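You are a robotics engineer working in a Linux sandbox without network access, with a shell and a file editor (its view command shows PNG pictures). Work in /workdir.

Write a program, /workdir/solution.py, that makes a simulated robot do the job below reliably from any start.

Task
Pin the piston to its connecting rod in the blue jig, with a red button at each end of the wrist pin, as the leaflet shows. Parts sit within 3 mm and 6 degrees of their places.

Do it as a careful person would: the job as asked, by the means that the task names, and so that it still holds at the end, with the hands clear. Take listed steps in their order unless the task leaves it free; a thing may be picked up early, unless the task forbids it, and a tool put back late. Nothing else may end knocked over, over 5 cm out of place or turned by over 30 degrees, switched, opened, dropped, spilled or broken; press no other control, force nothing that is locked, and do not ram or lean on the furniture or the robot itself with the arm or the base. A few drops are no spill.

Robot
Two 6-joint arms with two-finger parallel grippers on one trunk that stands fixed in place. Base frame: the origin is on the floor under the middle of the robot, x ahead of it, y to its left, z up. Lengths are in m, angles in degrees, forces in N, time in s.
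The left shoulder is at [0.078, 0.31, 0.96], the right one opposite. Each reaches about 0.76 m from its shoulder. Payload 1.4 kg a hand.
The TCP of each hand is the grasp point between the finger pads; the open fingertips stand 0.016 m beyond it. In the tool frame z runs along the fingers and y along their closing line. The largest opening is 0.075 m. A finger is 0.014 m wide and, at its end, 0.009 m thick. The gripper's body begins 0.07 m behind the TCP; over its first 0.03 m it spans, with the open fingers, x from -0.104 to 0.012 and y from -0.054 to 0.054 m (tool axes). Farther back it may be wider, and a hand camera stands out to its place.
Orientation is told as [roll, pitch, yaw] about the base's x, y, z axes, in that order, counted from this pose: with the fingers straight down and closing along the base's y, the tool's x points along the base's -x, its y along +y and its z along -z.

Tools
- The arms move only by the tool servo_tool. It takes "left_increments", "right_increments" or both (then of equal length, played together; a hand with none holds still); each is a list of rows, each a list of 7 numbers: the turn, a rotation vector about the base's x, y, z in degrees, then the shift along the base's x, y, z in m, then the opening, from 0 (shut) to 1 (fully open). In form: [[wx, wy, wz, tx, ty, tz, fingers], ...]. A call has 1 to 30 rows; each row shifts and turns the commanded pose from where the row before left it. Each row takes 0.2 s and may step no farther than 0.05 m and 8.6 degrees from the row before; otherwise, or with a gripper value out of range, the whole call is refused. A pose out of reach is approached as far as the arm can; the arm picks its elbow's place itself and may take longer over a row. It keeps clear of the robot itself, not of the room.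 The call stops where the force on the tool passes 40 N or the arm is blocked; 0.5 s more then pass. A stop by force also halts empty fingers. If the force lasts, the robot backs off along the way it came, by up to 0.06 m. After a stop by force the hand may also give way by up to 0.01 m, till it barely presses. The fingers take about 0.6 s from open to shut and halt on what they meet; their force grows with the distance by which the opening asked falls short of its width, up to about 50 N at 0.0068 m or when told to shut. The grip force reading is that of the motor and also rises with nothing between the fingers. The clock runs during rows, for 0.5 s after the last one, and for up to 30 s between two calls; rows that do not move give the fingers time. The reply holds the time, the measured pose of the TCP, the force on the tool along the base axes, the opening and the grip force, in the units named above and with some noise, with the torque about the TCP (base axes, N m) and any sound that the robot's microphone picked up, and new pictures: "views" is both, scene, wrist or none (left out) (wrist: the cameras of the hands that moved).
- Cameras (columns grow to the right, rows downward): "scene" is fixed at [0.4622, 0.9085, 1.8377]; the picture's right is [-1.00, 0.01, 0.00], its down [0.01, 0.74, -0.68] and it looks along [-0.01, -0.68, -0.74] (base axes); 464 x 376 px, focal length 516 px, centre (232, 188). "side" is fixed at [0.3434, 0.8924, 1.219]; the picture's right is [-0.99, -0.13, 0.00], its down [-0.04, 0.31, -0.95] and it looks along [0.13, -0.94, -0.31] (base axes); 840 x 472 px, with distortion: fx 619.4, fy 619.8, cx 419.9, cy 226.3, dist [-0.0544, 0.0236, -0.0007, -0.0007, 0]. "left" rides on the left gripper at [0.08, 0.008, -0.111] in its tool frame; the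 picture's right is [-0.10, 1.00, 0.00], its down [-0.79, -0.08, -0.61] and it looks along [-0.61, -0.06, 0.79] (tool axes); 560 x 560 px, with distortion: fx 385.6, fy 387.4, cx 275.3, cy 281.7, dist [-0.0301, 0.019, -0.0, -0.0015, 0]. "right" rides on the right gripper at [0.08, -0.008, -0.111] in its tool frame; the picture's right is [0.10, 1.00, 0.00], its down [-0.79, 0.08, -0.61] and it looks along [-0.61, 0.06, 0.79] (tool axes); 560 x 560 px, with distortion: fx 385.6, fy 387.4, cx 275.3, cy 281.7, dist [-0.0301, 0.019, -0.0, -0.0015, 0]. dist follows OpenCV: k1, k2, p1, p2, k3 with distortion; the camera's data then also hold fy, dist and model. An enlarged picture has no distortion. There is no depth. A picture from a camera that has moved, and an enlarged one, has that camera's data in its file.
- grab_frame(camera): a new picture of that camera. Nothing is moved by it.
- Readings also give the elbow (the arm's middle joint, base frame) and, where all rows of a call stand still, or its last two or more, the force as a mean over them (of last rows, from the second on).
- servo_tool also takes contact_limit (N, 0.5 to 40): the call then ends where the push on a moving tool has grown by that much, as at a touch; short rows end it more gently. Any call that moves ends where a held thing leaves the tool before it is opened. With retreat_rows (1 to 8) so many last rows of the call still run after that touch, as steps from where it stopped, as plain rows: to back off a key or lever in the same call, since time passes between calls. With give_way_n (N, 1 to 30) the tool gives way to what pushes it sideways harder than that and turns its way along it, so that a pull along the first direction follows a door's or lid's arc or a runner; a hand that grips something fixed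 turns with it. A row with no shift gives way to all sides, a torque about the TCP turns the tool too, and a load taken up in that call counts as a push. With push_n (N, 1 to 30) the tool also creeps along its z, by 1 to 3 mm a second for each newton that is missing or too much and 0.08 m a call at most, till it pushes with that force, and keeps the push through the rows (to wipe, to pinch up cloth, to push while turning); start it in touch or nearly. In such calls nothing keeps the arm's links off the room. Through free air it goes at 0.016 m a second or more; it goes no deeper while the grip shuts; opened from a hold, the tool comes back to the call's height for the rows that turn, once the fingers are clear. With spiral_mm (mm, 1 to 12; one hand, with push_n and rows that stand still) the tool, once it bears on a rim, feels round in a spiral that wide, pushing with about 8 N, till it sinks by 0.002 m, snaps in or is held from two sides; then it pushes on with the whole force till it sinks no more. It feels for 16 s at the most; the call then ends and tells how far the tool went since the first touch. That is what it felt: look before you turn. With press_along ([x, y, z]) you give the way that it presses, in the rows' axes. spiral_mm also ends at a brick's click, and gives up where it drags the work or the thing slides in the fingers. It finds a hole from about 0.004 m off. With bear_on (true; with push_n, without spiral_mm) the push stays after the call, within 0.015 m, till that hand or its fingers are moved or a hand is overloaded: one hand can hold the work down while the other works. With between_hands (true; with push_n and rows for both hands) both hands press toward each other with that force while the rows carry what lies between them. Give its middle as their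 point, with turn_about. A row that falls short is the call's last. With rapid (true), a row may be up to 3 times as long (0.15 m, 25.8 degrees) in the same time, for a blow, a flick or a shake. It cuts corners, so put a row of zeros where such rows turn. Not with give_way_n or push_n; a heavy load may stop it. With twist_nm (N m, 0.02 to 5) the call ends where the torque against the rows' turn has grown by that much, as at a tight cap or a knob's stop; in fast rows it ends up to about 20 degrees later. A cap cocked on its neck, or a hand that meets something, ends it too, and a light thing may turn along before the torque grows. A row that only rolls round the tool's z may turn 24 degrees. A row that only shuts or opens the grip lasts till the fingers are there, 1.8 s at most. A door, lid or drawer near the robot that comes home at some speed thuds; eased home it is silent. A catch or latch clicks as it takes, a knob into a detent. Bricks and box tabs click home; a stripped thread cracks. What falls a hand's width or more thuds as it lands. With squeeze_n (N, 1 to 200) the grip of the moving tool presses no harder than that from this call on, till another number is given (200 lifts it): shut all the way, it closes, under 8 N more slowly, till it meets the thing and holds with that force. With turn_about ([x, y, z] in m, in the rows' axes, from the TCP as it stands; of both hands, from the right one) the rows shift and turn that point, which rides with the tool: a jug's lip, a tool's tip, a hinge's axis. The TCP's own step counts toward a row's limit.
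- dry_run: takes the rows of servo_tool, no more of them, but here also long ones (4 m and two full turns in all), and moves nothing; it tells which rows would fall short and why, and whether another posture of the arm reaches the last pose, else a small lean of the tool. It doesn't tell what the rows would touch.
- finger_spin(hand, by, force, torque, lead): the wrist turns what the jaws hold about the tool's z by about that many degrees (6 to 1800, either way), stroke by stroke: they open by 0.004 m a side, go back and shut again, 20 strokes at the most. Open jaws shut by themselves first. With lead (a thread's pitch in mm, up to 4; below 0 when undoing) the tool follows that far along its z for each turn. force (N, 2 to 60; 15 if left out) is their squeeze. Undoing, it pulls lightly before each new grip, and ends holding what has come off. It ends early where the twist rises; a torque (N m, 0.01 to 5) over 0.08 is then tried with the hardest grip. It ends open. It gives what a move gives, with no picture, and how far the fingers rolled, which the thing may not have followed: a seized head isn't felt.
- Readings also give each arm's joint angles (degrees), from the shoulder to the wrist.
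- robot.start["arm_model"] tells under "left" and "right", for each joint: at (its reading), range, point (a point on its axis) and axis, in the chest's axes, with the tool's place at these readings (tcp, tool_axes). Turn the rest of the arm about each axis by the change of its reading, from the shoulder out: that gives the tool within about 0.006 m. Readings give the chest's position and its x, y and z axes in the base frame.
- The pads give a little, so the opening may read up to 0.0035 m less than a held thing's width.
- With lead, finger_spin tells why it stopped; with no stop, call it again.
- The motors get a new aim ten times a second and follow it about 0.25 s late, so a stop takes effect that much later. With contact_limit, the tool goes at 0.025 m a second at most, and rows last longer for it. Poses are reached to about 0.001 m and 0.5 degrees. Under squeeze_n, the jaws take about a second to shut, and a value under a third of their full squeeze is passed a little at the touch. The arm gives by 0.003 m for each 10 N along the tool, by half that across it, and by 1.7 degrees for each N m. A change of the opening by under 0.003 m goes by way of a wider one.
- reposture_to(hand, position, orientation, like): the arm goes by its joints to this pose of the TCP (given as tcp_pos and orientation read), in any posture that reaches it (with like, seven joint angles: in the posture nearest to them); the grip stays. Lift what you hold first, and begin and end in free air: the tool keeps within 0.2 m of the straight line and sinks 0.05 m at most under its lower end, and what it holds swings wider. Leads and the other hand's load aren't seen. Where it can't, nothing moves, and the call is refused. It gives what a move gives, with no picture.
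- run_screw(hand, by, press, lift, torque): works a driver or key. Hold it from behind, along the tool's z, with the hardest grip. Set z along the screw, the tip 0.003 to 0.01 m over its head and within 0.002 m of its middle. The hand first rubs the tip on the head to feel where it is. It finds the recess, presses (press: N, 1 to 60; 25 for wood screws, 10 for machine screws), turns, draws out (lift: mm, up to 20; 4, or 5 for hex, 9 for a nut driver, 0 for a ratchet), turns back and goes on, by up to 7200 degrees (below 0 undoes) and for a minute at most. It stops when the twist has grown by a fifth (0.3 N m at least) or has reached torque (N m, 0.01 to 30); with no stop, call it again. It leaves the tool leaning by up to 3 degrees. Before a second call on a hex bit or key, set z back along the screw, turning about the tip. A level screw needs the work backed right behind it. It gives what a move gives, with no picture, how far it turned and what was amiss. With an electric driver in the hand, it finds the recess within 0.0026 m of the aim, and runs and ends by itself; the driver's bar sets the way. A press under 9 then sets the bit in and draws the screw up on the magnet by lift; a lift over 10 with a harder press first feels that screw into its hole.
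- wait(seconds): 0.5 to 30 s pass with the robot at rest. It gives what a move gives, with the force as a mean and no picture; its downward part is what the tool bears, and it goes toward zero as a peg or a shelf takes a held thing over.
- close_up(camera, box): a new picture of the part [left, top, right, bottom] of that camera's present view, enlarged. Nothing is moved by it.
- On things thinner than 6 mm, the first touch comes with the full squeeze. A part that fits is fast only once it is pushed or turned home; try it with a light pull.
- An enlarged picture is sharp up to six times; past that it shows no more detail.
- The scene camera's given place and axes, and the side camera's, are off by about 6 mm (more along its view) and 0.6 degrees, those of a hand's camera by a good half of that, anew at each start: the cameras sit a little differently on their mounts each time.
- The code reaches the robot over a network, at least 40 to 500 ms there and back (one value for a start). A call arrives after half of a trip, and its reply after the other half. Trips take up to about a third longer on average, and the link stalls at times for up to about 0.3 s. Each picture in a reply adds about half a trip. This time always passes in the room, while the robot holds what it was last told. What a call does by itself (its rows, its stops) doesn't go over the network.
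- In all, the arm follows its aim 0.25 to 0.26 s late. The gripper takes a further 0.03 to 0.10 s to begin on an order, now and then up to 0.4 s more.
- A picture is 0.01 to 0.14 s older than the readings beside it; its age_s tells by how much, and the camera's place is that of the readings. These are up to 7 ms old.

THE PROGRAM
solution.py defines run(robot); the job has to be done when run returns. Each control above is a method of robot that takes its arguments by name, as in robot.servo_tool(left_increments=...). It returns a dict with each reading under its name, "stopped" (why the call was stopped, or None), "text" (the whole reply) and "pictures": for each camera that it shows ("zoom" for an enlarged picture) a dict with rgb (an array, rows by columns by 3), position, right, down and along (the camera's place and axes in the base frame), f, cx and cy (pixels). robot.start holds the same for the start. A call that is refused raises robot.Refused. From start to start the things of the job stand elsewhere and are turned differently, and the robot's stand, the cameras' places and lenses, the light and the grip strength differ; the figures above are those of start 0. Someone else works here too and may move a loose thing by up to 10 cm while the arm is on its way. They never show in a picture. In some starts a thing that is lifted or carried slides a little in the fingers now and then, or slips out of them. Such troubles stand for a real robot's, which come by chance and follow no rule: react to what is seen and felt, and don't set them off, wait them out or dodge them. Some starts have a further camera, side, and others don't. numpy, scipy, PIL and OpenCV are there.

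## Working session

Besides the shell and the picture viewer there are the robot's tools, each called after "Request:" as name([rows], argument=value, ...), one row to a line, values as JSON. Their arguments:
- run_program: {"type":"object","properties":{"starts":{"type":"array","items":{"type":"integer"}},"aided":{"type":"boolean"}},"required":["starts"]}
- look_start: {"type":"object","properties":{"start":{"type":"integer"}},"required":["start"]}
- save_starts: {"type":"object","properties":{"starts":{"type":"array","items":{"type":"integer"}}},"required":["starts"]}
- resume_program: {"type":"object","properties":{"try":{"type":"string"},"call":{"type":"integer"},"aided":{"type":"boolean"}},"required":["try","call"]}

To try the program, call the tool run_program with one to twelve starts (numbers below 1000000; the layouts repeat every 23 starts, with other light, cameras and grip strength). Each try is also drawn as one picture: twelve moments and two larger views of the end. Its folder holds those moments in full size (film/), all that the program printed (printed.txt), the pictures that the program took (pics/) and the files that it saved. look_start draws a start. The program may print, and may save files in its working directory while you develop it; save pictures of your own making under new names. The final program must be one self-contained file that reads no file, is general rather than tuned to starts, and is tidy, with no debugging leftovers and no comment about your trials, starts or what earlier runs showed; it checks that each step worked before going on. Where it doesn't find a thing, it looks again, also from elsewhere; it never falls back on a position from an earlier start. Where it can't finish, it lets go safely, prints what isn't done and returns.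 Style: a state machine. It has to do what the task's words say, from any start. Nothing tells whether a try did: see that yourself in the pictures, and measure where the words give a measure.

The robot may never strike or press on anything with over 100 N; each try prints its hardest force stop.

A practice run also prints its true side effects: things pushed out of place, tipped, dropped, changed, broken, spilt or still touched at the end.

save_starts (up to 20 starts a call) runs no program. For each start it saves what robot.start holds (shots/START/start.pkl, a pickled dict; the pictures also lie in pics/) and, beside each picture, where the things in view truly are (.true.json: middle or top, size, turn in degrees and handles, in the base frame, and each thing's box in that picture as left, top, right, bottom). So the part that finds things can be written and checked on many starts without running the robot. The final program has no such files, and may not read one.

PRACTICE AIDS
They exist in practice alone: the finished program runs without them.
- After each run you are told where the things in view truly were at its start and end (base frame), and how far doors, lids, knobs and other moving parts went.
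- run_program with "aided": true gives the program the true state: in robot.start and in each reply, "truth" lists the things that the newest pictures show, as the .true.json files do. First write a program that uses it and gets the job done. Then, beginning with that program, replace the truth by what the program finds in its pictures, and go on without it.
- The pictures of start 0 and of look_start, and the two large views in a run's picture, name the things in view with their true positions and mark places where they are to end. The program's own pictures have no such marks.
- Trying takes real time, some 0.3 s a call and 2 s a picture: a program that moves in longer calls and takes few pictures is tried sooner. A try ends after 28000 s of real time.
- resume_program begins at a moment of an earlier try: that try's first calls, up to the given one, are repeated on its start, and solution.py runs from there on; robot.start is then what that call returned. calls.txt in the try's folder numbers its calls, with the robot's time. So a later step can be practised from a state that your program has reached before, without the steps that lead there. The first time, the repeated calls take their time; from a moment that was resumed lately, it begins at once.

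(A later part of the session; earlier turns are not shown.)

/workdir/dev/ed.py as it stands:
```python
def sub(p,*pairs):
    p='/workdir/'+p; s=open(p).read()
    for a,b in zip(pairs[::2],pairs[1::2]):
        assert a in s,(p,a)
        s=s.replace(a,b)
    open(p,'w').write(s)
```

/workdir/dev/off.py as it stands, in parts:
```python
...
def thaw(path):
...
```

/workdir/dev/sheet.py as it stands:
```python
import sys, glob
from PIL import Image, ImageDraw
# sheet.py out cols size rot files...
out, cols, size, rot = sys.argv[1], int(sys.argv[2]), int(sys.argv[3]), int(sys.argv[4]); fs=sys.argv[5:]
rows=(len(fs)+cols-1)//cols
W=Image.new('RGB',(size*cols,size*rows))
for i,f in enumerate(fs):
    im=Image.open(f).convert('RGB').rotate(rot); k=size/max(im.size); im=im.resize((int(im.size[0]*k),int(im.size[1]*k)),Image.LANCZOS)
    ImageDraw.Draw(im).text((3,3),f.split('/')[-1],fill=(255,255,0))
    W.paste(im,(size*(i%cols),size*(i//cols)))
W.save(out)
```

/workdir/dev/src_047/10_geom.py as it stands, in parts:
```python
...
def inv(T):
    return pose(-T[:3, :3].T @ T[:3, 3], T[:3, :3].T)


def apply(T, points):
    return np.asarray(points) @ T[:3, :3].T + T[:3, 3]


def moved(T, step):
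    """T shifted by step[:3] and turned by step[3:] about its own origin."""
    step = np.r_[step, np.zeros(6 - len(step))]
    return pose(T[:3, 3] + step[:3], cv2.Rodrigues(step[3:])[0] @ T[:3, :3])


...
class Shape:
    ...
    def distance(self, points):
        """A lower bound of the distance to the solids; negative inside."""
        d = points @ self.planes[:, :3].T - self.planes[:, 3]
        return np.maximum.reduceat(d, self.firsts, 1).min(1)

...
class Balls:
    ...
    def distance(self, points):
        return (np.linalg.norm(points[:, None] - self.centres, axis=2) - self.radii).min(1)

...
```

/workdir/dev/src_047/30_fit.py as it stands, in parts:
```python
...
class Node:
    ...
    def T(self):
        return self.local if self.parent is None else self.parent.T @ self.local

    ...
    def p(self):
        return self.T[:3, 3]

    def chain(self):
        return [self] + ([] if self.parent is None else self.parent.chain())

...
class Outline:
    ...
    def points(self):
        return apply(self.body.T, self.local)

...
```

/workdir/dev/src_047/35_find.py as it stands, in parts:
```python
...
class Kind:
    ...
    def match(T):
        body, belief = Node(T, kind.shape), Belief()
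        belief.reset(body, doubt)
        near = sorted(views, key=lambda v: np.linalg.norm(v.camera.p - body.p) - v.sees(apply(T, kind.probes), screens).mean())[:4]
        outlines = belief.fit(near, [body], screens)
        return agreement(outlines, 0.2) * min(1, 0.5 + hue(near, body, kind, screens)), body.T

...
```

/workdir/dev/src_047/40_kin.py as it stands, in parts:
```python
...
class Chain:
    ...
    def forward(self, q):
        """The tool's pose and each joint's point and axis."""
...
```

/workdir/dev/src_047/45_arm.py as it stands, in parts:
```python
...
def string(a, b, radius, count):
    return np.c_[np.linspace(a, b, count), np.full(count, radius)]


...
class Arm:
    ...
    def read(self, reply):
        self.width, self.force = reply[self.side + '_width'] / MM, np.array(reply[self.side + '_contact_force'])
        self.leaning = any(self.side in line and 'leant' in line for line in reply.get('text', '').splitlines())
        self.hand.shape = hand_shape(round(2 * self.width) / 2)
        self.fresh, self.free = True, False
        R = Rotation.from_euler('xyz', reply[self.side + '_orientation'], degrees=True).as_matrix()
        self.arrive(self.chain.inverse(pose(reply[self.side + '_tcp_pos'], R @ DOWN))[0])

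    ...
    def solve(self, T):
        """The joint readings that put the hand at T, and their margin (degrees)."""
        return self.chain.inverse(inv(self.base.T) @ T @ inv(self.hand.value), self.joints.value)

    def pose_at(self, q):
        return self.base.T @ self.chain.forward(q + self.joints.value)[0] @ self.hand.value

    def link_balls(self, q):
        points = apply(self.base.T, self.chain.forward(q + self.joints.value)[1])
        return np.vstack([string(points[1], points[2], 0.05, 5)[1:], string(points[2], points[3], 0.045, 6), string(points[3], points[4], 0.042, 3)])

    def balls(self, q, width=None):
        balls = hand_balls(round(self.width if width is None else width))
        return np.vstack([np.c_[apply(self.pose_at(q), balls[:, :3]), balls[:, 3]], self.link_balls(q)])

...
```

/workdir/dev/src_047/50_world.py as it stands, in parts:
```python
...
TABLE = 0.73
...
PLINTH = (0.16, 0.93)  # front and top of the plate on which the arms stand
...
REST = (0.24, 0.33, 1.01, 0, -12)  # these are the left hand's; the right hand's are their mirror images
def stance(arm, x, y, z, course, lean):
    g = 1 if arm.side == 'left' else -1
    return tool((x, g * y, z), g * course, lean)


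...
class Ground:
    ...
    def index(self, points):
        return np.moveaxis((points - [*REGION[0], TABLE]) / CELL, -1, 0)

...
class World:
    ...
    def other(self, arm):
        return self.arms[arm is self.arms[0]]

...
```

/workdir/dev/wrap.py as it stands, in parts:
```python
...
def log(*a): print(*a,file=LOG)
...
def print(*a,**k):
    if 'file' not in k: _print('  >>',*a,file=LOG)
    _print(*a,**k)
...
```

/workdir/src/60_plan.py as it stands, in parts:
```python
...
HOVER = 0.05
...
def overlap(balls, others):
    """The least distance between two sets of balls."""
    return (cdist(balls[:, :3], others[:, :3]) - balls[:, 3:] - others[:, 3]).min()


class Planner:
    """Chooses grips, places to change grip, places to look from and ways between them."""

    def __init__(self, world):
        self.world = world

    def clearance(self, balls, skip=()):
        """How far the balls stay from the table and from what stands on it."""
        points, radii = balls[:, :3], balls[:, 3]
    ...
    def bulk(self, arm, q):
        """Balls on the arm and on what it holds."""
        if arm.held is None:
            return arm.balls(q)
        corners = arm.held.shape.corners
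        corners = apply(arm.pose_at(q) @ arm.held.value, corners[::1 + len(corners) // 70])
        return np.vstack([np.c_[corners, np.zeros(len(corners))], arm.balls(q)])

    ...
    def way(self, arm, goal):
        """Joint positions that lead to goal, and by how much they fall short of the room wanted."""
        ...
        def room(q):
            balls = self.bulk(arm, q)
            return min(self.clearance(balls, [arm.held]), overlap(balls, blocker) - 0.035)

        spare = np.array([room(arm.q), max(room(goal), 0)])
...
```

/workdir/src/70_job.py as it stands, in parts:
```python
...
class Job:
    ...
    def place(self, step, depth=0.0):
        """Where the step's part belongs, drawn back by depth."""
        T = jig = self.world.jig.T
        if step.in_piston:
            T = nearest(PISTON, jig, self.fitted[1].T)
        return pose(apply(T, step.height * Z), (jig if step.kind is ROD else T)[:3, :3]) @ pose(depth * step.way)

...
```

View /workdir/runs/047_start237/film.png

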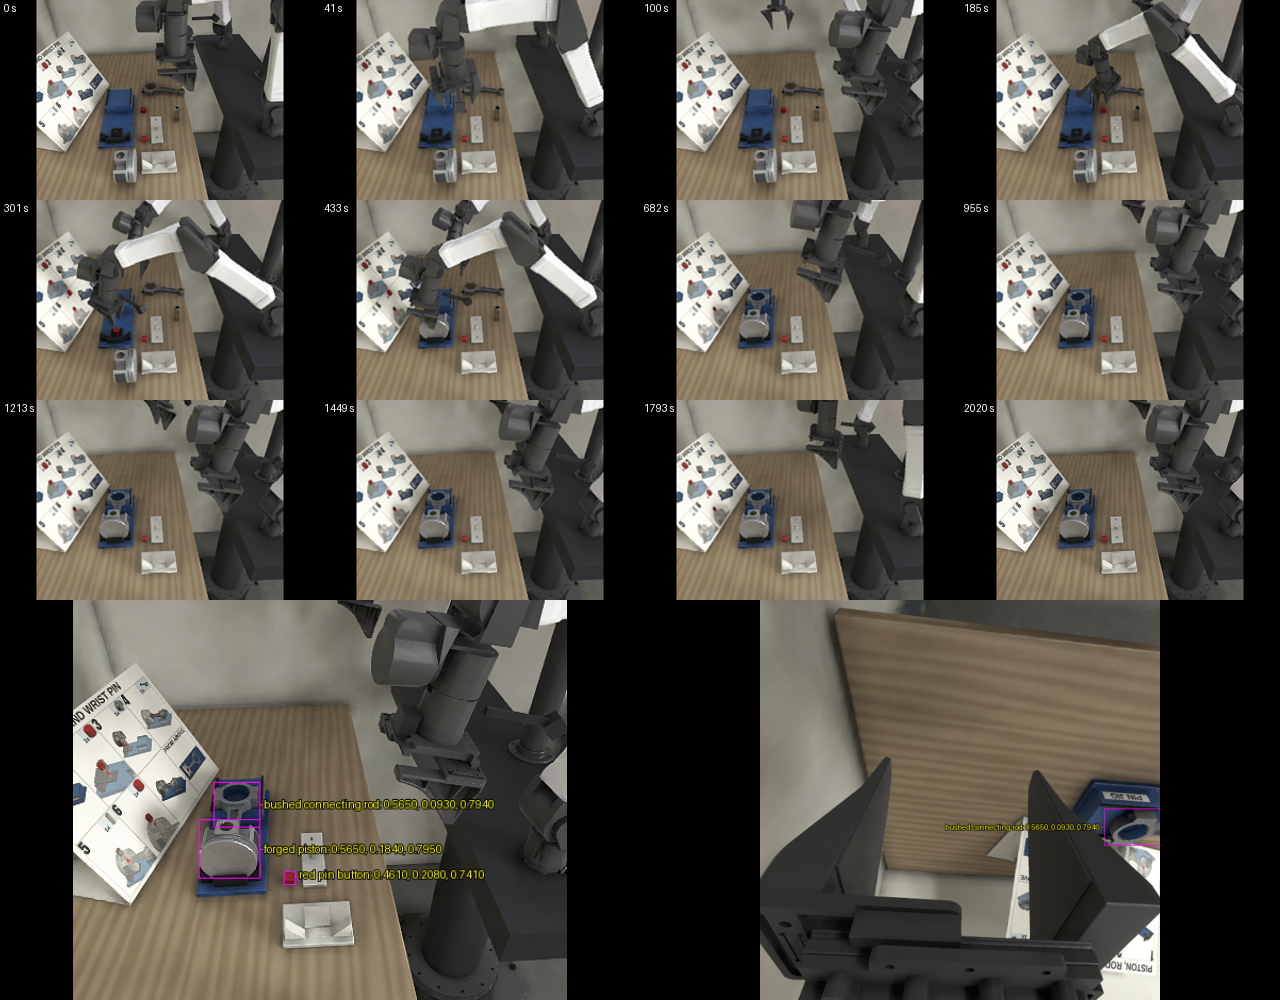

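View /workdir/runs/049_start237/film.png

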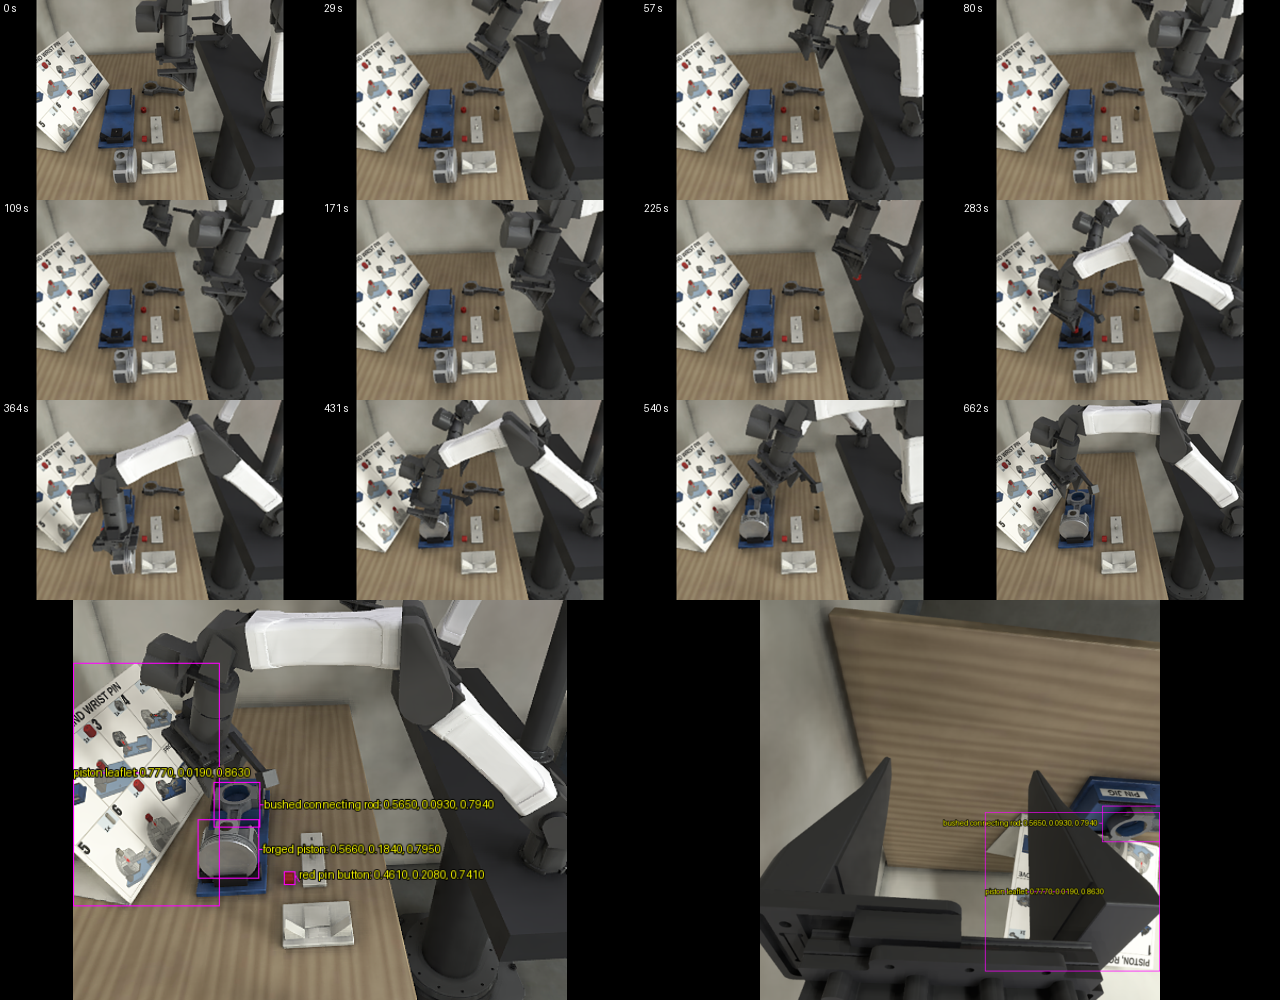

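```bash
cd /workdir; ls runs/049_start237 runs/049_start237/film; sed -n '44,50p;76,82p;190,194p' runs/049_start237/calls.txt; echo; sed -n '44,50p;76,82p;190,194p' runs/047_start237/calls.txt; ls runs/*/start.pkl | head; python3 dev/sheet.py pics/a.png 3 500 0 runs/047_start237/v081_0.jpg runs/047_start237/v081_1.jpg runs/047_start237/v112_1.jpg runs/047_start237/v115_1.jpg runs/047_start237/v118_1.jpg runs/047_start237/v118_0.jpg
```

```text
runs/049_start237:
calls.txt
film
film.png
log.txt
moves.txt
printed.txt
solution.py
truth.json

runs/049_start237/film:
00_0s.png
01_29s.png
02_57s.png
03_80s.png
04_109s.png
05_171s.png
06_225s.png
07_283s.png
08_364s.png
09_431s.png
10_540s.png
11_662s.png
44 190.1 s grab_frame
45 195.4 s servo_tool
46 195.5 s grab_frame
47 198.4 s servo_tool
48 204.4 s servo_tool
49 204.6 s grab_frame
50 212.0 s servo_tool
76 288.6 s close_up
77 291.7 s servo_tool
78 293.9 s servo_tool
79 299.4 s servo_tool
80 299.5 s close_up
81 299.7 s close_up
82 308.5 s servo_tool
190 651.4 s servo_tool
191 658.1 s servo_tool
192 660.3 s servo_tool
193 661.9 s wait

44 191.3 s grab_frame
45 196.6 s servo_tool
46 196.7 s grab_frame
47 199.6 s servo_tool
48 205.7 s servo_tool
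49 205.8 s grab_frame
50 213.2 s servo_tool
76 290.2 s close_up
77 293.3 s servo_tool
78 295.6 s servo_tool
79 301.1 s servo_tool
80 301.2 s close_up
81 301.4 s close_up
82 310.2 s servo_tool
190 654.1 s servo_tool
191 660.8 s servo_tool
192 663.0 s servo_tool
193 664.6 s wait
194 666.9 s servo_tool
runs/016_start100/start.pkl
runs/016_start99/start.pkl
runs/017_start99/start.pkl
runs/018_start99/start.pkl
runs/019_start99/start.pkl
runs/020_start99/start.pkl
runs/021_start99/start.pkl
runs/022_start99/start.pkl
runs/023_start99/start.pkl
runs/024_start100/start.pkl
```

View /workdir/pics/a.png

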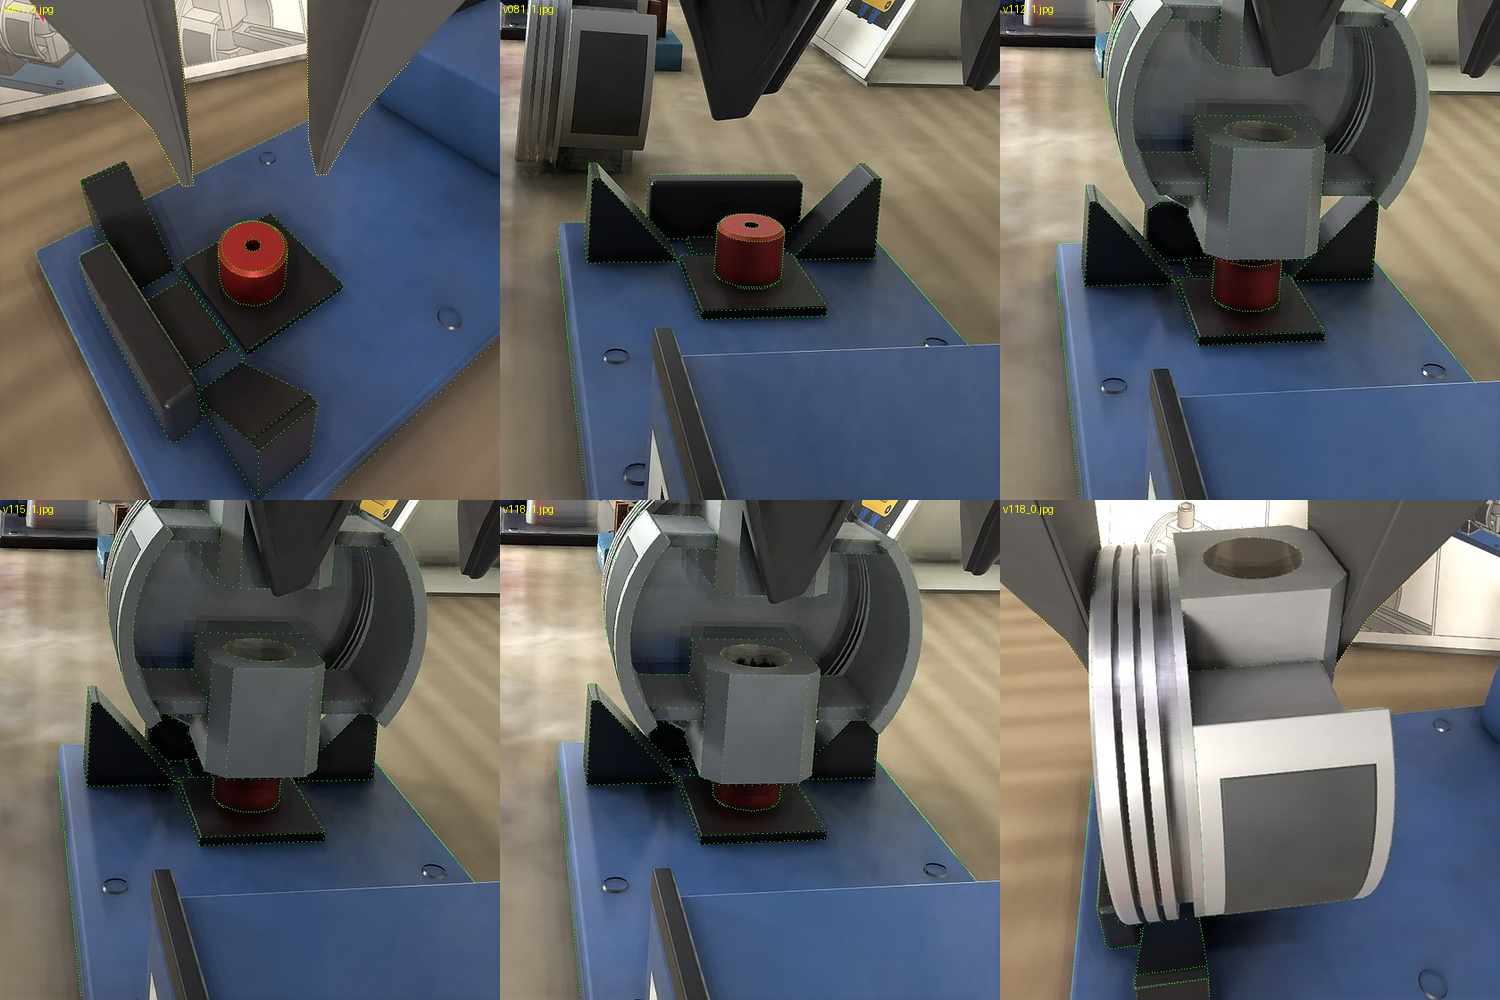

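```bash
cd /workdir; python3 dev/sheet.py pics/b.png 2 700 0 runs/049_start237/film/07_283s.png runs/049_start237/film/08_364s.png runs/049_start237/film/09_431s.png; ls runs/*/start.pkl | tail -5; cat runs/047_start237/printed.txt | tail -5
```

```text
runs/033_start112/start.pkl
runs/033_start113/start.pkl
runs/033_start114/start.pkl
runs/047_start237/start.pkl
runs/047_start248/start.pkl
Setback: no pin was found.
Setback: no pin was found.
Setback: no pin was found.
Setback: no pin was found.
Not done: the pin through piston and rod; the second button on the pin.
```

```bash
cd /workdir; for f in runs/04[67]*/log.txt; do echo -n "${f:5:12}: "; awk '/^== /{st=$2; step=$NF; n=""} /  way /{last=$0; side=$2} /  move #/{ if ((st=="present"||st=="park") && last!="" && n=="") { k=split(last,a," "); printf "%s%s:%s/%s ", substr(st,1,2),step,a[k-2],a[k]; n="x"} last="" }' $f; echo; done
```

```text
046_start230: pr0:n3/4 pa1:n3/2 pr1:n3/7 pr2:n3/4 pr3:n1/0 pr4:n3/5 
046_start231: pr0:n3/2 pa1:n3/0 pr1:n3/4 pa2:n5/5 pr2:n3/4 pr3:n5/5 pr3:n1/0 pa3:n1/0 pr3:n5/8 pa3:n1/0 pr3:n5/8 pr3:n1/0 pr3:n1/4 pr4:n1/0 
046_start232: pr0:n3/1 pa1:n3/15 pa1:n1/0 pr1:n3/10 pr2:n1/0 pr3:n5/5 pr4:n5/5 
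046_start233: pr0:n3/0 pa1:n1/0 pr1:n5/5 pa2:n1/0 pr2:n1/0 pr3:n3/4 pr4:n3/1 
046_start234: pr0:n5/5 pr1:n5/5 pr2:n1/0 pr3:n5/5 pr3:n1/3 pr4:n3/1 
046_start238: pr0:n3/1 pa1:n5/5 pr1:n5/5 pr2:n1/0 pr2:n1/0 pr3:n3/3 pr4:n3/3 
046_start239: pr0:n3/1 pr1:n3/3 pr2:n3/4 pr3:n5/5 pa3:n1/0 pr3:n3/5 pa3:n1/0 pr3:n1/8 pa3:n1/0 pr3:n1/8 pa3:n1/0 pa3:n1/0 pr3:n3/4 pr4:n3/5 
046_start240: pr0:n3/1 pa1:n3/0 pr1:n1/0 pr2:n1/0 pr3:n5/5 pr4:n1/0 
046_start244: pr0:n5/5 pr1:n3/0 pr2:n1/0 pr3:n5/5 pr3:n1/2 pa3:n1/0 pr3:n5/5 pa3:n1/0 pr3:n5/5 pr4:n3/3 
046_start250: pr0:n3/0 pa0:n1/0 pr0:n5/5 pa0:n1/0 pr0:n3/4 pa1:n1/0 pr1:n3/7 pa2:n3/2 pr2:n1/0 pr3:n1/0 pa3:n5/5 pa3:n5/5 pr3:n5/5 pr4:n3/3 
046_start251: pr0:n3/0 pa1:n1/0 pr1:n3/5 pa2:n5/5 pr2:n3/0 pr3:n1/0 pr4:n3/2 
046_start273: pr0:n3/0 pa1:n3/7 pr1:n3/2 pa2:n3/2 pr2:n1/0 pr3:n3/4 pr4:n3/2 
047_start235: pr0:n3/5 pa1:n3/5 pr1:n5/5 pr2:n5/5 pa3:n3/0 pr3:n3/4 pr4:n1/0 
047_start236: pr0:n3/0 pa1:n3/5 pr1:n5/6 pr2:n1/0 pr3:n3/4 pa4:n3/0 pr4:n3/0 
047_start237: pr0:n5/5 pr1:n3/4 pr2:n1/0 pr3:n3/1 
047_start241: pr0:n3/2 pr1:n3/7 pa2:n1/0 pr2:n3/0 pr2:n3/1 pr3:n1/0 
047_start242: pr0:n1/0 pa1:n1/0 pr1:n5/5 pr2:n1/0 pr2:n3/4 pr3:n5/5 pr4:n1/0 
047_start243: pr0:n3/0 pa1:n3/0 pa1:n3/5 pr1:n3/1 
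047_start245: pr0:n1/0 pa1:n1/0 pr1:n5/5 pa1:n3/2 pr1:n3/2 pr2:n3/6 pr3:n1/0 pr4:n3/1 
047_start246: pr0:n1/0 pr1:n3/0 pr2:n1/0 pr2:n1/0 pr3:n3/5 pa4:n3/0 pr4:n3/0 
047_start247: pr0:n3/0 pr1:n3/0 pr2:n1/0 pr2:n5/5 pr3:n3/1 pr4:n3/2 
047_start248: pr0:n3/2 pr1:n3/0 pa2:n3/0 pr2:n1/0 pr3:n3/3 pr4:n3/2 
047_start249: pr0:n3/0 pr1:n3/3 pr1:n1/0 pr2:n3/0 pr2:n3/7 pr3:n3/4 pr4:n3/3 
047_start252: pr0:n5/5 pr0:n3/3 pr1:n3/5 pr2:n3/0 pr3:n3/3 pr4:n3/5 
```

```bash
cd /workdir; cp runs/033_start112/start.pkl dev/start.pkl; rm runs/047_start237/start.pkl runs/047_start248/start.pkl; cat dev/v.py | head -20; cat > dev/k1.py <<'E'
exec(open('/workdir/dev/off.py').read())
import re,sys
def cases(pattern,only5=True):
    for f in sorted(glob.glob(pattern)):
        st=None
        for l in open(f+'/log.txt'):
            m=re.match(r'== (\w+) #(\d+)',l)
            if m: st,n,seen=m[1],int(m[2]),False
            if l.startswith('  way') and st in('present','park') and not seen: last=l
            if l.startswith('  move') and st in ('present','park') and not seen:
                seen=True
                if ' n5 ' in last or not only5: yield f,st,n
def goal_of(job,st):
    arm,part,step=job.arm,job.part,job.step
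    if st=='park': return arm.solve(moved(job.leg[3],HOVER*Z)@inv(part.value))[0]
    twin=inv(job.place(step,step.release))@job.leg[3]
    return arm.solve(moved(job.place(step,step.mouth+0.016)@twin@inv(part.value),0.025*Z))[0]
if __name__=='__main__':
  for f,st,n in cases('/workdir/runs/04[67]_*'):
    job,_=thaw(f'{f}/cp_{n}.pkl'); W,P,arm=job.world,job.planner,job.arm
    if arm.held is None: continue
    goal=goal_of(job,st); other=W.other(arm); other.joints.q=other.solve(stance(other,*REST))[0]
    ends=np.array([arm.q,goal]); poses=[arm.pose_at(q) for q in ends]; blocker=P.bulk(other,other.q)
    def why(q):
        b=P.bulk(arm,q); p,r=b[:,:3],b[:,3]; G=W.ground
        d={'table':p[:,2]-TABLE+0.002-r,'clutter':G.read(G.room,p)-r,'wall':p[:,1]-G.wall-r,'plinth':(p[:,::2]-PLINTH).max(1)-r,'arm':(cdist(p,blocker[:,:3])-r[:,None]-blocker[:,3]).min(1)-0.035}
        for t in W.things:
            if t is not arm.held: d[t.kind.name+str(len(d))]=t.distance(p)-r
        k=min(d,key=lambda k:d[k].min()); i=d[k].argmin(); return d[k][i],k,i-len(b),p[i]
    spare=np.array([why(arm.q)[0],max(why(goal)[0],0)])
    print(f[-12:],st,arm.held.kind.name,'spare',spare*1e3,why(goal)[1:3])
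    for rise in (0.03,0.07,0.12,0.18):
        top=max(T[2,3] for T in poses)+rise-0.03
        raised,m=arm.solve(np.array([moved(T,np.clip(top-T[2,3],rise/2,0.16)*Z) for T in poses])); first,last=np.where(m[:,None]>2,raised,ends)
        S=np.array([arm.q,first,last,goal]); path=np.vstack([np.linspace(a,b,2+int(abs(b-a).max()/0.06))[1:] for a,b in zip(S,S[1:])])
        L=[(min(0.028,*(spare-0.003+0.06*abs(q-ends).max(1)))-w[0],i/len(path),*w) for i,q in enumerate(path) for w in [why(q)]]; b=max(L,key=lambda x:x[0])
        print('    rise',rise,m>2,'lack %.0f at %.2f room %.0f'%(b[0]*1e3,b[1],b[2]*1e3),b[3],b[4],b[5]*1e3)
E
export OMP_NUM_THREADS=1; timeout 500 python3 dev/k1.py
```

```text
import pickle, glob, json, sys, time, os
from PIL import Image
for _f in sorted(glob.glob('/workdir/src/[0-9]*.py')):
    exec(compile(open(_f).read(), _f, 'exec'))
np.set_printoptions(precision=3, suppress=True, linewidth=170)
U6=np.array([1e3,1e3,1e3,57.3,57.3,57.3])
def campose(pic):
    return pose(pic['position'],square_up(np.c_[pic['right'],pic['down'],pic['along']]))
def draw(view, bodies, screens=(), k=1.0, col=(0,255,0), crop=None, im=None):
    if im is None: im=cv2.resize(view.rgb,None,fx=k,fy=k,interpolation=cv2.INTER_CUBIC)
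    for b in bodies:
        o=Outline(view,b,screens,1500)
        for u in (o.pixels+0.5)*k-0.5: im[int(round(u[1])),int(round(u[0]))]=col
    return im
def sheet(ims, cols, out='/workdir/pics/a.png', size=None):
    if size: ims=[cv2.resize(i,None,fx=size/max(i.shape),fy=size/max(i.shape),interpolation=cv2.INTER_AREA) for i in ims]
    w=max(i.shape[1] for i in ims); h=max(i.shape[0] for i in ims)
    W=np.zeros((h*((len(ims)+cols-1)//cols),w*cols,3),np.uint8)
    for n,i in enumerate(ims): W[h*(n//cols):h*(n//cols)+i.shape[0],w*(n%cols):w*(n%cols)+i.shape[1]]=i
    Image.fromarray(W).save(out)
046_start231 park rod spare [16.264 26.897] ('plinth', np.int64(-13))
    rise 0.03 [ True  True] lack 8 at 0.24 room 20 plinth -13 [ 129.176 -297.188 1000.29 ]
    rise 0.07 [ True  True] lack 6 at 0.28 room 22 plinth -13 [ 127.875 -297.195 1001.774]
    rise 0.12 [ True  True] lack 9 at 0.13 room 19 plinth -13 [ 129.946 -290.032  998.919]
    rise 0.18 [False  True] lack 7 at 0.14 room 20 plinth -13 [ 129.473 -295.769  999.921]
046_start231 present pin spare [23.151 17.321] ('plinth', np.int64(-13))
    rise 0.03 [ True  True] lack 9 at 0.62 room 19 plinth -13 [125.713 277.708 999.347]
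    rise 0.07 [ True False] lack 9 at 0.74 room 19 plinth -13 [125.658 277.729 999.416]
    rise 0.12 [ True False] lack 9 at 0.76 room 19 plinth -13 [126.201 277.555 998.743]
    rise 0.18 [ True False] lack 9 at 0.76 room 19 plinth -13 [126.201 277.555 998.743]
046_start231 present pin spare [20.117 17.013] ('plinth', np.int64(-13))
    rise 0.03 [ True False] lack 9 at 0.70 room 18 plinth -13 [124.886 270.892 998.358]
    rise 0.07 [False False] lack 10 at 0.54 room 18 plinth -13 [125.023 270.806 998.159]
    rise 0.12 [False False] lack 10 at 0.54 room 18 plinth -13 [125.023 270.806 998.159]
    rise 0.18 [False False] lack 10 at 0.54 room 18 plinth -13 [125.023 270.806 998.159]
046_start231 present pin spare [17.781 18.353] ('plinth', np.int64(-13))
    rise 0.03 [ True  True] lack 11 at 0.32 room 17 plinth -13 [114.93  253.287 996.613]
    rise 0.07 [False False] lack 10 at 0.29 room 18 plinth -13 [120.283 262.446 997.973]
    rise 0.12 [False False] lack 10 at 0.29 room 18 plinth -13 [120.283 262.446 997.973]
    rise 0.18 [False False] lack 10 at 0.29 room 18 plinth -13 [120.283 262.446 997.973]
046_start232 present pin spare [20.461 21.09 ] ('plinth', np.int64(-13))
    rise 0.03 [ True  True] lack 7 at 0.74 room 21 plinth -13 [ 126.282  272.624 1001.215]
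    rise 0.07 [ True  True] lack 9 at 0.82 room 19 plinth -13 [126.821 268.745 999.067]
    rise 0.12 [False False] lack 33 at 0.56 room -5 piston8 -410 [598.061  66.413 838.382]
    rise 0.18 [False False] lack 33 at 0.56 room -5 piston8 -410 [598.061  66.413 838.382]
046_start232 present button spare [16.65  19.878] ('plinth', np.int64(-13))
    rise 0.03 [ True  True] lack 9 at 0.27 room 19 plinth -13 [111.446 245.469 998.783]
    rise 0.07 [ True  True] lack 11 at 0.41 room 17 plinth -13 [112.729 244.306 996.635]
    rise 0.12 [False False] lack 9 at 0.44 room 19 plinth -13 [121.493 257.827 998.516]
    rise 0.18 [False False] lack 9 at 0.44 room 19 plinth -13 [121.493 257.827 998.516]
046_start233 present piston spare [14.729 22.255] ('plinth', np.int64(-13))
    rise 0.03 [False  True] lack 11 at 0.21 room 17 plinth -13 [125.718 288.475 996.541]
    rise 0.07 [False  True] lack 12 at 0.19 room 16 plinth -13 [125.788 288.469 996.435]
    rise 0.12 [False False] lack 11 at 0.21 room 17 plinth -13 [125.738 288.47  996.51 ]
    rise 0.18 [False False] lack 11 at 0.21 room 17 plinth -13 [125.738 288.47  996.51 ]
046_start234 present button spare [24.514 15.425] ('plinth', np.int64(-13))
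    rise 0.03 [ True  True] lack 7 at 0.46 room 21 plinth -13 [ 119.327  272.193 1000.851]
    rise 0.07 [ True  True] lack 5 at 0.47 room 23 plinth -13 [ 117.805  272.77  1002.78 ]
    rise 0.12 [ True  True] lack 10 at 0.74 room 18 plinth -13 [120.008 267.844 997.889]
    rise 0.18 [ True False] lack 6 at 0.73 room 21 plinth -13 [ 118.766  271.622 1001.243]
046_start234 present piston spare [29.509  6.054] ('plinth', np.int64(-13))
    rise 0.03 [ True False] lack 14 at 0.68 room 14 plinth -13 [125.475 271.093 993.797]
    rise 0.07 [ True False] lack 14 at 0.70 room 14 plinth -13 [125.308 271.156 994.077]
    rise 0.12 [False False] lack 17 at 0.19 room 11 cradle8 -363 [514.088 244.345 776.512]
    rise 0.18 [False False] lack 17 at 0.19 room 11 cradle8 -363 [514.088 244.345 776.512]
046_start234 present pin spare [25.707  4.201] ('plinth', np.int64(-13))
    rise 0.03 [ True False] lack 16 at 0.71 room 12 plinth -13 [121.974 263.194 992.208]
    rise 0.07 [False False] lack 17 at 0.66 room 11 plinth -13 [122.524 262.915 991.208]
    rise 0.12 [False False] lack 17 at 0.66 room 11 plinth -13 [122.524 262.915 991.208]
    rise 0.18 [False False] lack 17 at 0.66 room 11 plinth -13 [122.524 262.915 991.208]
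046_start238 park piston spare [ 4.885 24.208] ('plinth', np.int64(-13))
    rise 0.03 [ True  True] lack 7 at 0.18 room 21 plinth -13 [ 122.029  285.949 1000.792]
    rise 0.07 [False  True] lack 8 at 0.17 room 20 plinth -13 [122.78  285.816 999.888]
    rise 0.12 [False False] lack 8 at 0.18 room 20 plinth -13 [122.935 285.786 999.698]
    rise 0.18 [False False] lack 8 at 0.18 room 20 plinth -13 [122.935 285.786 999.698]
046_start238 present piston spare [27.199 20.399] ('plinth', np.int64(-13))
    rise 0.03 [ True  True] lack 7 at 0.85 room 21 plinth -13 [ 117.955  271.52  1001.049]
    rise 0.07 [ True  True] lack 9 at 0.89 room 19 plinth -13 [117.88  268.134 999.48 ]
    rise 0.12 [False False] lack 7 at 0.86 room 21 plinth -13 [ 117.973  271.501 1001.021]
    rise 0.18 [False False] lack 7 at 0.86 room 21 plinth -13 [ 117.973  271.501 1001.021]
046_start239 present pin spare [24.14  17.484] ('plinth', np.int64(-13))
    rise 0.03 [ True  True] lack 10 at 0.79 room 18 plinth -13 [122.787 264.984 997.963]
    rise 0.07 [False False] lack 13 at 0.78 room 15 piston7 -410 [584.715   8.164 857.788]
    rise 0.12 [False False] lack 13 at 0.78 room 15 piston7 -410 [584.715   8.164 857.788]
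    rise 0.18 [False False] lack 13 at 0.78 room 15 piston7 -410 [584.715   8.164 857.788]
046_start240 present pin spare [22.244 21.493] ('plinth', np.int64(-13))
    rise 0.03 [ True  True] lack 7 at 0.80 room 21 plinth -13 [ 123.796  266.794 1001.058]
    rise 0.07 [False False] lack 12 at 0.74 room 16 piston8 -405 [531.083   2.615 859.72 ]
    rise 0.12 [False False] lack 12 at 0.74 room 16 piston8 -405 [531.083   2.615 859.72 ]
    rise 0.18 [False False] lack 12 at 0.74 room 16 piston8 -405 [531.083   2.615 859.72 ]
046_start244 present button spare [17.746 13.37 ] ('plinth', np.int64(-13))
    rise 0.03 [ True  True] lack 13 at 0.74 room 15 plinth -13 [122.494 272.317 995.258]
    rise 0.07 [ True  True] lack 11 at 0.74 room 16 plinth -13 [122.059 273.37  996.358]
    rise 0.12 [False  True] lack 12 at 0.81 room 16 plinth -13 [123.828 277.136 995.704]
    rise 0.18 [False False] lack 14 at 0.74 room 14 plinth -13 [123.102 272.081 994.299]
046_start244 present pin spare [32.44  13.008] ('plinth', np.int64(-13))
    rise 0.03 [ True False] lack 8 at 0.77 room 19 plinth -13 [120.894 275.983 999.035]
    rise 0.07 [ True False] lack 8 at 0.79 room 19 plinth -13 [120.987 275.96  998.922]
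    rise 0.12 [ True False] lack 8 at 0.80 room 19 plinth -13 [121.037 275.944 998.859]
    rise 0.18 [ True False] lack 8 at 0.80 room 19 plinth -13 [121.037 275.944 998.859]
046_start244 present pin spare [22.431 21.774] ('plinth', np.int64(-13))
    rise 0.03 [ True  True] lack 6 at 0.71 room 22 plinth -13 [ 118.155  276.247 1002.425]
    rise 0.07 [ True  True] lack 8 at 0.81 room 20 plinth -13 [122.302 282.499 999.946]
    rise 0.12 [ True False] lack 6 at 0.80 room 22 plinth -13 [ 118.705  276.069 1001.823]
    rise 0.18 [ True False] lack 6 at 0.80 room 22 plinth -13 [ 118.705  276.069 1001.823]
046_start244 present pin spare [21.743 21.826] ('plinth', np.int64(-13))
    rise 0.03 [ True  True] lack 6 at 0.71 room 22 plinth -13 [ 118.828  276.075 1002.142]
    rise 0.07 [ True  True] lack 8 at 0.81 room 20 plinth -13 [122.733 282.221 999.88 ]
    rise 0.12 [False False] lack 8 at 0.64 room 20 piston8 -402 [574.797  83.168 853.931]
    rise 0.18 [False False] lack 8 at 0.64 room 20 piston8 -402 [574.797  83.168 853.931]
046_start250 present button spare [24.969 11.683] ('plinth', np.int64(-13))
    rise 0.03 [ True  True] lack 12 at 0.47 room 16 jig5 -411 [529.497  69.346 802.34 ]
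    rise 0.07 [ True  True] lack 7 at 0.50 room 21 plinth -13 [ 116.028  268.563 1000.758]
    rise 0.12 [ True  True] lack 16 at 0.70 room 12 plinth -13 [128.393 282.104 991.615]
    rise 0.18 [ True False] lack 7 at 0.67 room 21 plinth -13 [ 115.899  268.651 1000.923]
046_start250 park pin spare [16.821 15.431] ('plinth', np.int64(-13))
    rise 0.03 [ True  True] lack 11 at 0.82 room 17 plinth -13 [ 116.97  -244.52   996.627]
    rise 0.07 [ True  True] lack 10 at 0.79 room 18 plinth -13 [ 116.24  -245.14   997.943]
    rise 0.12 [ True  True] lack 10 at 0.88 room 18 plinth -13 [ 117.091 -245.902  997.684]
    rise 0.18 [ True False] lack 12 at 0.85 room 16 plinth -13 [ 117.125 -244.412  996.36 ]
046_start250 park pin spare [16.785 15.659] ('plinth', np.int64(-13))
    rise 0.03 [ True  True] lack 11 at 0.89 room 17 plinth -13 [113.782 257.16  996.751]
    rise 0.07 [ True  True] lack 10 at 0.87 room 18 plinth -13 [112.96 257.8  998.06]
    rise 0.12 [ True  True] lack 10 at 0.92 room 18 plinth -13 [112.566 257.784 998.428]
    rise 0.18 [False False] lack 12 at 0.89 room 16 plinth -13 [114.383 256.695 995.752]
046_start250 present pin spare [12.057 37.02 ] ('plinth', np.int64(-13))
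    rise 0.03 [ True  True] lack 12 at 0.13 room 16 plinth -13 [122.731 271.013 996.207]
    rise 0.07 [False  True] lack 8 at 0.21 room 20 plinth -13 [ 121.043  275.439 1000.227]
    rise 0.12 [False  True] lack 7 at 0.19 room 21 plinth -13 [ 120.653  275.594 1000.698]
    rise 0.18 [False  True] lack 7 at 0.17 room 21 plinth -13 [ 120.663  275.596 1000.687]
046_start251 park rod spare [12.396 31.235] ('plinth', np.int64(-13))
    rise 0.03 [ True  True] lack 11 at 0.13 room 17 plinth -13 [ 130.585 -292.827  996.504]
    rise 0.07 [ True  True] lack 10 at 0.16 room 18 plinth -13 [ 129.439 -292.965  998.017]
    rise 0.12 [ True  True] lack 13 at 0.09 room 15 plinth -13 [ 130.58  -287.755  995.443]
    rise 0.18 [False  True] lack 11 at 0.10 room 16 plinth -13 [ 130.828 -292.053  996.045]
047_start235 present piston spare [19.588 22.146] ('plinth', np.int64(-13))
    rise 0.03 [ True  True] lack 7 at 0.19 room 21 plinth -13 [ 126.324  288.74  1000.697]
    rise 0.07 [ True  True] lack 8 at 0.10 room 20 plinth -13 [127.207 293.851 999.978]
    rise 0.12 [False  True] lack 8 at 0.12 room 20 plinth -13 [127.291 288.671 999.626]
    rise 0.18 [False False] lack 8 at 0.16 room 20 plinth -13 [ 126.913  288.673 1000.048]
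047_start235 present rod spare [18.427 16.141] ('piston7', np.int64(-387))
    rise 0.03 [ True  True] lack 29 at 0.49 room -1 jig5 -371 [ 533.265 -141.014  778.995]
    rise 0.07 [ True  True] lack 6 at 0.07 room 22 plinth -13 [ 121.4   -302.515 1002.219]
    rise 0.12 [ True  True] lack 7 at 0.06 room 21 plinth -13 [ 122.684 -302.582 1000.787]
    rise 0.18 [False  True] lack 13 at 0.20 room 15 jig5 -371 [ 511.02  -160.309  799.952]
047_start236 present piston spare [17.216 23.117] ('plinth', np.int64(-13))
    rise 0.03 [ True  True] lack 8 at 0.31 room 20 plinth -13 [122.942 272.509 999.559]
    rise 0.07 [ True  True] lack 11 at 0.19 room 17 plinth -13 [127.063 278.688 996.543]
    rise 0.12 [False  True] lack 9 at 0.19 room 19 plinth -13 [123.553 272.313 998.72 ]
    rise 0.18 [False False] lack 9 at 0.27 room 19 plinth -13 [123.278 272.378 999.091]
047_start237 present button spare [21.288 16.783] ('plinth', np.int64(-13))
    rise 0.03 [ True  True] lack 14 at 0.20 room 14 jig5 -390 [489.422  71.728 798.165]
    rise 0.07 [ True  True] lack 9 at 0.72 room 19 plinth -13 [127.046 276.881 999.149]
    rise 0.12 [ True  True] lack 12 at 0.78 room 16 plinth -13 [130.082 280.361 996.152]
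    rise 0.18 [False False] lack 21 at 0.20 room 7 jig5 -350 [497.003  62.932 793.202]
047_start242 present piston spare [10.312 25.317] ('plinth', np.int64(-13))
    rise 0.03 [ True  True] lack 14 at 0.32 room 14 plinth -13 [134.179 294.107 994.376]
    rise 0.07 [False  True] lack 13 at 0.24 room 15 plinth -13 [133.628 294.127 995.16 ]
    rise 0.12 [False  True] lack 13 at 0.21 room 15 plinth -13 [134.006 294.119 994.625]
    rise 0.18 [False False] lack 13 at 0.26 room 15 plinth -13 [133.772 294.116 994.956]
047_start242 present pin spare [30.845 21.538] ('plinth', np.int64(-13))
    rise 0.03 [ True  True] lack 6 at 0.83 room 22 plinth -13 [ 122.877  276.005 1002.13 ]
    rise 0.07 [False False] lack 15 at 0.71 room 13 piston7 -406 [531.183 117.411 856.554]
    rise 0.12 [False False] lack 15 at 0.71 room 13 piston7 -406 [531.183 117.411 856.554]
    rise 0.18 [False False] lack 15 at 0.71 room 13 piston7 -406 [531.183 117.411 856.554]
047_start245 present piston spare [16.197 22.732] ('plinth', np.int64(-13))
    rise 0.03 [ True  True] lack 9 at 0.38 room 19 plinth -13 [121.326 273.222 999.331]
    rise 0.07 [ True  True] lack 12 at 0.19 room 16 plinth -13 [126.326 282.139 996.067]
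    rise 0.12 [False  True] lack 9 at 0.24 room 19 plinth -13 [121.791 273.092 998.754]
    rise 0.18 [False False] lack 9 at 0.33 room 19 plinth -13 [121.741 273.07  998.802]
047_start247 present rod spare [38.073 16.182] ('piston7', np.int64(-387))
    rise 0.03 [ True  True] lack 10 at 0.63 room 18 piston7 -397 [507.327  89.825 825.583]
    rise 0.07 [ True  True] lack 5 at 0.64 room 21 piston7 -397 [515.006  90.307 857.329]
    rise 0.12 [ True  True] lack 7 at 0.87 room 15 piston7 -397 [565.003  94.088 852.765]
    rise 0.18 [ True  True] lack 11 at 0.90 room 13 piston7 -397 [569.757  96.709 852.371]
047_start252 present button spare [35.092 16.412] ('plinth', np.int64(-13))
    rise 0.03 [ True  True] lack 7 at 0.82 room 20 plinth -13 [ 115.316  272.213 1000.321]
    rise 0.07 [ True  True] lack 6 at 0.79 room 22 plinth -13 [ 114.245  272.676 1001.58 ]
    rise 0.12 [ True  True] lack 10 at 0.86 room 18 plinth -13 [118.03  273.531 997.977]
    rise 0.18 [ True False] lack 7 at 0.86 room 21 plinth -13 [ 114.998  272.357 1000.705]
```

```bash
cd /workdir; grep -h "leant" runs/*/log.txt | cut -c1-260 | sort | uniq -c | sort -rn | head -5; python3 - <<'E'
import sys; sys.path.insert(0,'dev')
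from ed import sub
sub('src/45_arm.py',
"""        points = apply(self.base.T, self.chain.forward(q + self.joints.value)[1])
        return np.vstack([string(points[1], points[2], 0.05, 5)[1:], string(points[2], points[3], 0.045, 6), string(points[3], points[4], 0.042, 3)])""",
"""        shoulder, elbow, wrist, hand = apply(self.base.T, self.chain.forward(q + self.joints.value)[1])[1:5]
        return np.vstack([string(hand, wrist, 0.042, 3), string(wrist, elbow, 0.045, 6), string(elbow, shoulder, 0.05, 5)[:-1]])""")
sub('src/60_plan.py',
"""            balls = self.bulk(arm, q)
            return min(self.clearance(balls, [arm.held]), overlap(balls, blocker) - 0.035)""",
"""            balls = self.bulk(arm, q)
            balls[-2:, 3] -= 0.02  # next to the shoulder the arm's place is well known
            return min(self.clearance(balls, [arm.held]), overlap(balls, blocker) - 0.035)""")
E
cat > dev/k2.py <<'E'
__name__='x'; exec(open('/workdir/dev/k1.py').read())
src=open('/workdir/dev/src_047/60_plan.py').read(); ns=dict(globals()); exec(src[src.index('class Planner'):],ns); Old=ns['Planner']
for f,st,n in cases('/workdir/runs/04[67]_*',False):
    job,_=thaw(f'{f}/cp_{n}.pkl'); W,P,arm=job.world,job.planner,job.arm
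    if arm.held is None: continue
    goal=goal_of(job,st); other=W.other(arm); other.joints.q=other.solve(stance(other,*REST))[0]; out=[]
    for p in (Old(W),P):
        s,l=p.way(arm,goal); S=np.array([arm.q,*s]); path=np.vstack([np.linspace(a,b,12) for a,b in zip(S,S[1:])]); pts=np.array([arm.pose_at(q)[:3,3] for q in path])
        out.append('n%d lack %2.0f top %3.0f minx %3.0f'%(len(s),l*1e3,(pts[:,2].max()-TABLE)*1e3,pts[:,0].min()*1e3))
    print(f[-3:],st[:2],arm.held.kind.name[:3],' -> '.join(out),flush=True)
E
export OMP_NUM_THREADS=1; timeout 560 python3 dev/k2.py > /tmp/k2.txt; wc -l /tmp/k2.txt; awk '{a[$4]++; b[$12]++} END{for(k in a) print "old",k,a[k]; for(k in b) print "new",k,b[k]}' /tmp/k2.txt; awk '$12=="n5" || $14>3' /tmp/k2.txt; awk '{s+=$8; t+=$16} END{print s/NR,t/NR}' /tmp/k2.txt
```

```text
src/50_world.py:8:PLINTH = (0.16, 0.93)  # front and top of the plate on which the arms stand
src/50_world.py:83:        return np.min([self.read(self.room, points), points[:, 1] - self.wall, (points[:, ::2] - PLINTH).max(1)], 0)
src/45_arm.py:69:        self.leaning = any(self.side in line and 'leant' in line for line in reply.get('text', '').splitlines())
      1    TEXT 294 the right forearm leant on something, up to 33 N | stops so far: 1 | stopped in row 3 (right hand): the arm was blocked (forearm on something outside); the commanded pose is now the measured one
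      1    TEXT 293 the right forearm leant on something, up to 22 N
      1    TEXT 292 the right forearm leant on something, up to 21 N
      1    TEXT 291 the right forearm leant on something, up to 21 N
      1    TEXT 290 the right forearm leant on something, up to 21 N
151 /tmp/k2.txt
old n1 13
old n3 91
old n5 47
new n1 27
new n3 121
new n5 3
230 pr but n3 lack  4 top 230 minx 368 -> n5 lack  5 top 281 minx 155
230 pr rod n3 lack  4 top 141 minx 388 -> n3 lack  4 top 141 minx 388
231 pr rod n3 lack  4 top 140 minx 408 -> n3 lack  4 top 140 minx 408
231 pa pin n1 lack 13 top 208 minx 421 -> n3 lack  4 top 208 minx 421
232 pa pis n3 lack 15 top 279 minx 399 -> n3 lack 15 top 279 minx 399
232 pr rod n3 lack  4 top 141 minx 561 -> n3 lack  4 top 141 minx 561
233 pr pin n3 lack  4 top 231 minx 465 -> n3 lack  4 top 231 minx 465
234 pr rod n5 lack  5 top 280 minx 192 -> n5 lack  5 top 280 minx 192
238 pr rod n3 lack  4 top 229 minx 354 -> n3 lack  4 top 229 minx 354
239 pr rod n3 lack  4 top 116 minx 458 -> n3 lack  4 top 116 minx 458
250 pa but n5 lack  5 top 286 minx 198 -> n3 lack  4 top 166 minx 419
250 pa but n5 lack  5 top 286 minx 198 -> n3 lack  5 top 167 minx 420
235 pr rod n5 lack  5 top 280 minx 223 -> n3 lack  4 top 141 minx 507
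237 pr rod n3 lack  4 top 141 minx 413 -> n3 lack  4 top 141 minx 413
241 pr pis n3 lack  7 top 190 minx 330 -> n3 lack  7 top 190 minx 330
242 pr rod n3 lack  4 top 142 minx 417 -> n3 lack  4 top 142 minx 417
242 pr rod n3 lack  4 top 143 minx 398 -> n3 lack  4 top 143 minx 398
245 pr rod n3 lack  6 top 117 minx 298 -> n3 lack  6 top 117 minx 298
246 pr rod n5 lack  5 top 280 minx 230 -> n5 lack  5 top 280 minx 230
221.146 174.046Traceback (most recent call last):
  File "/workdir/dev/k2.py", line 4, in <module>
    job,_=thaw(f'{f}/cp_{n}.pkl'); W,P,arm=job.world,job.planner,job.arm
          ~~~~^^^^^^^^^^^^^^^^^^^
  File "<string>", line 12, in thaw
IndexError: list index out of range
```

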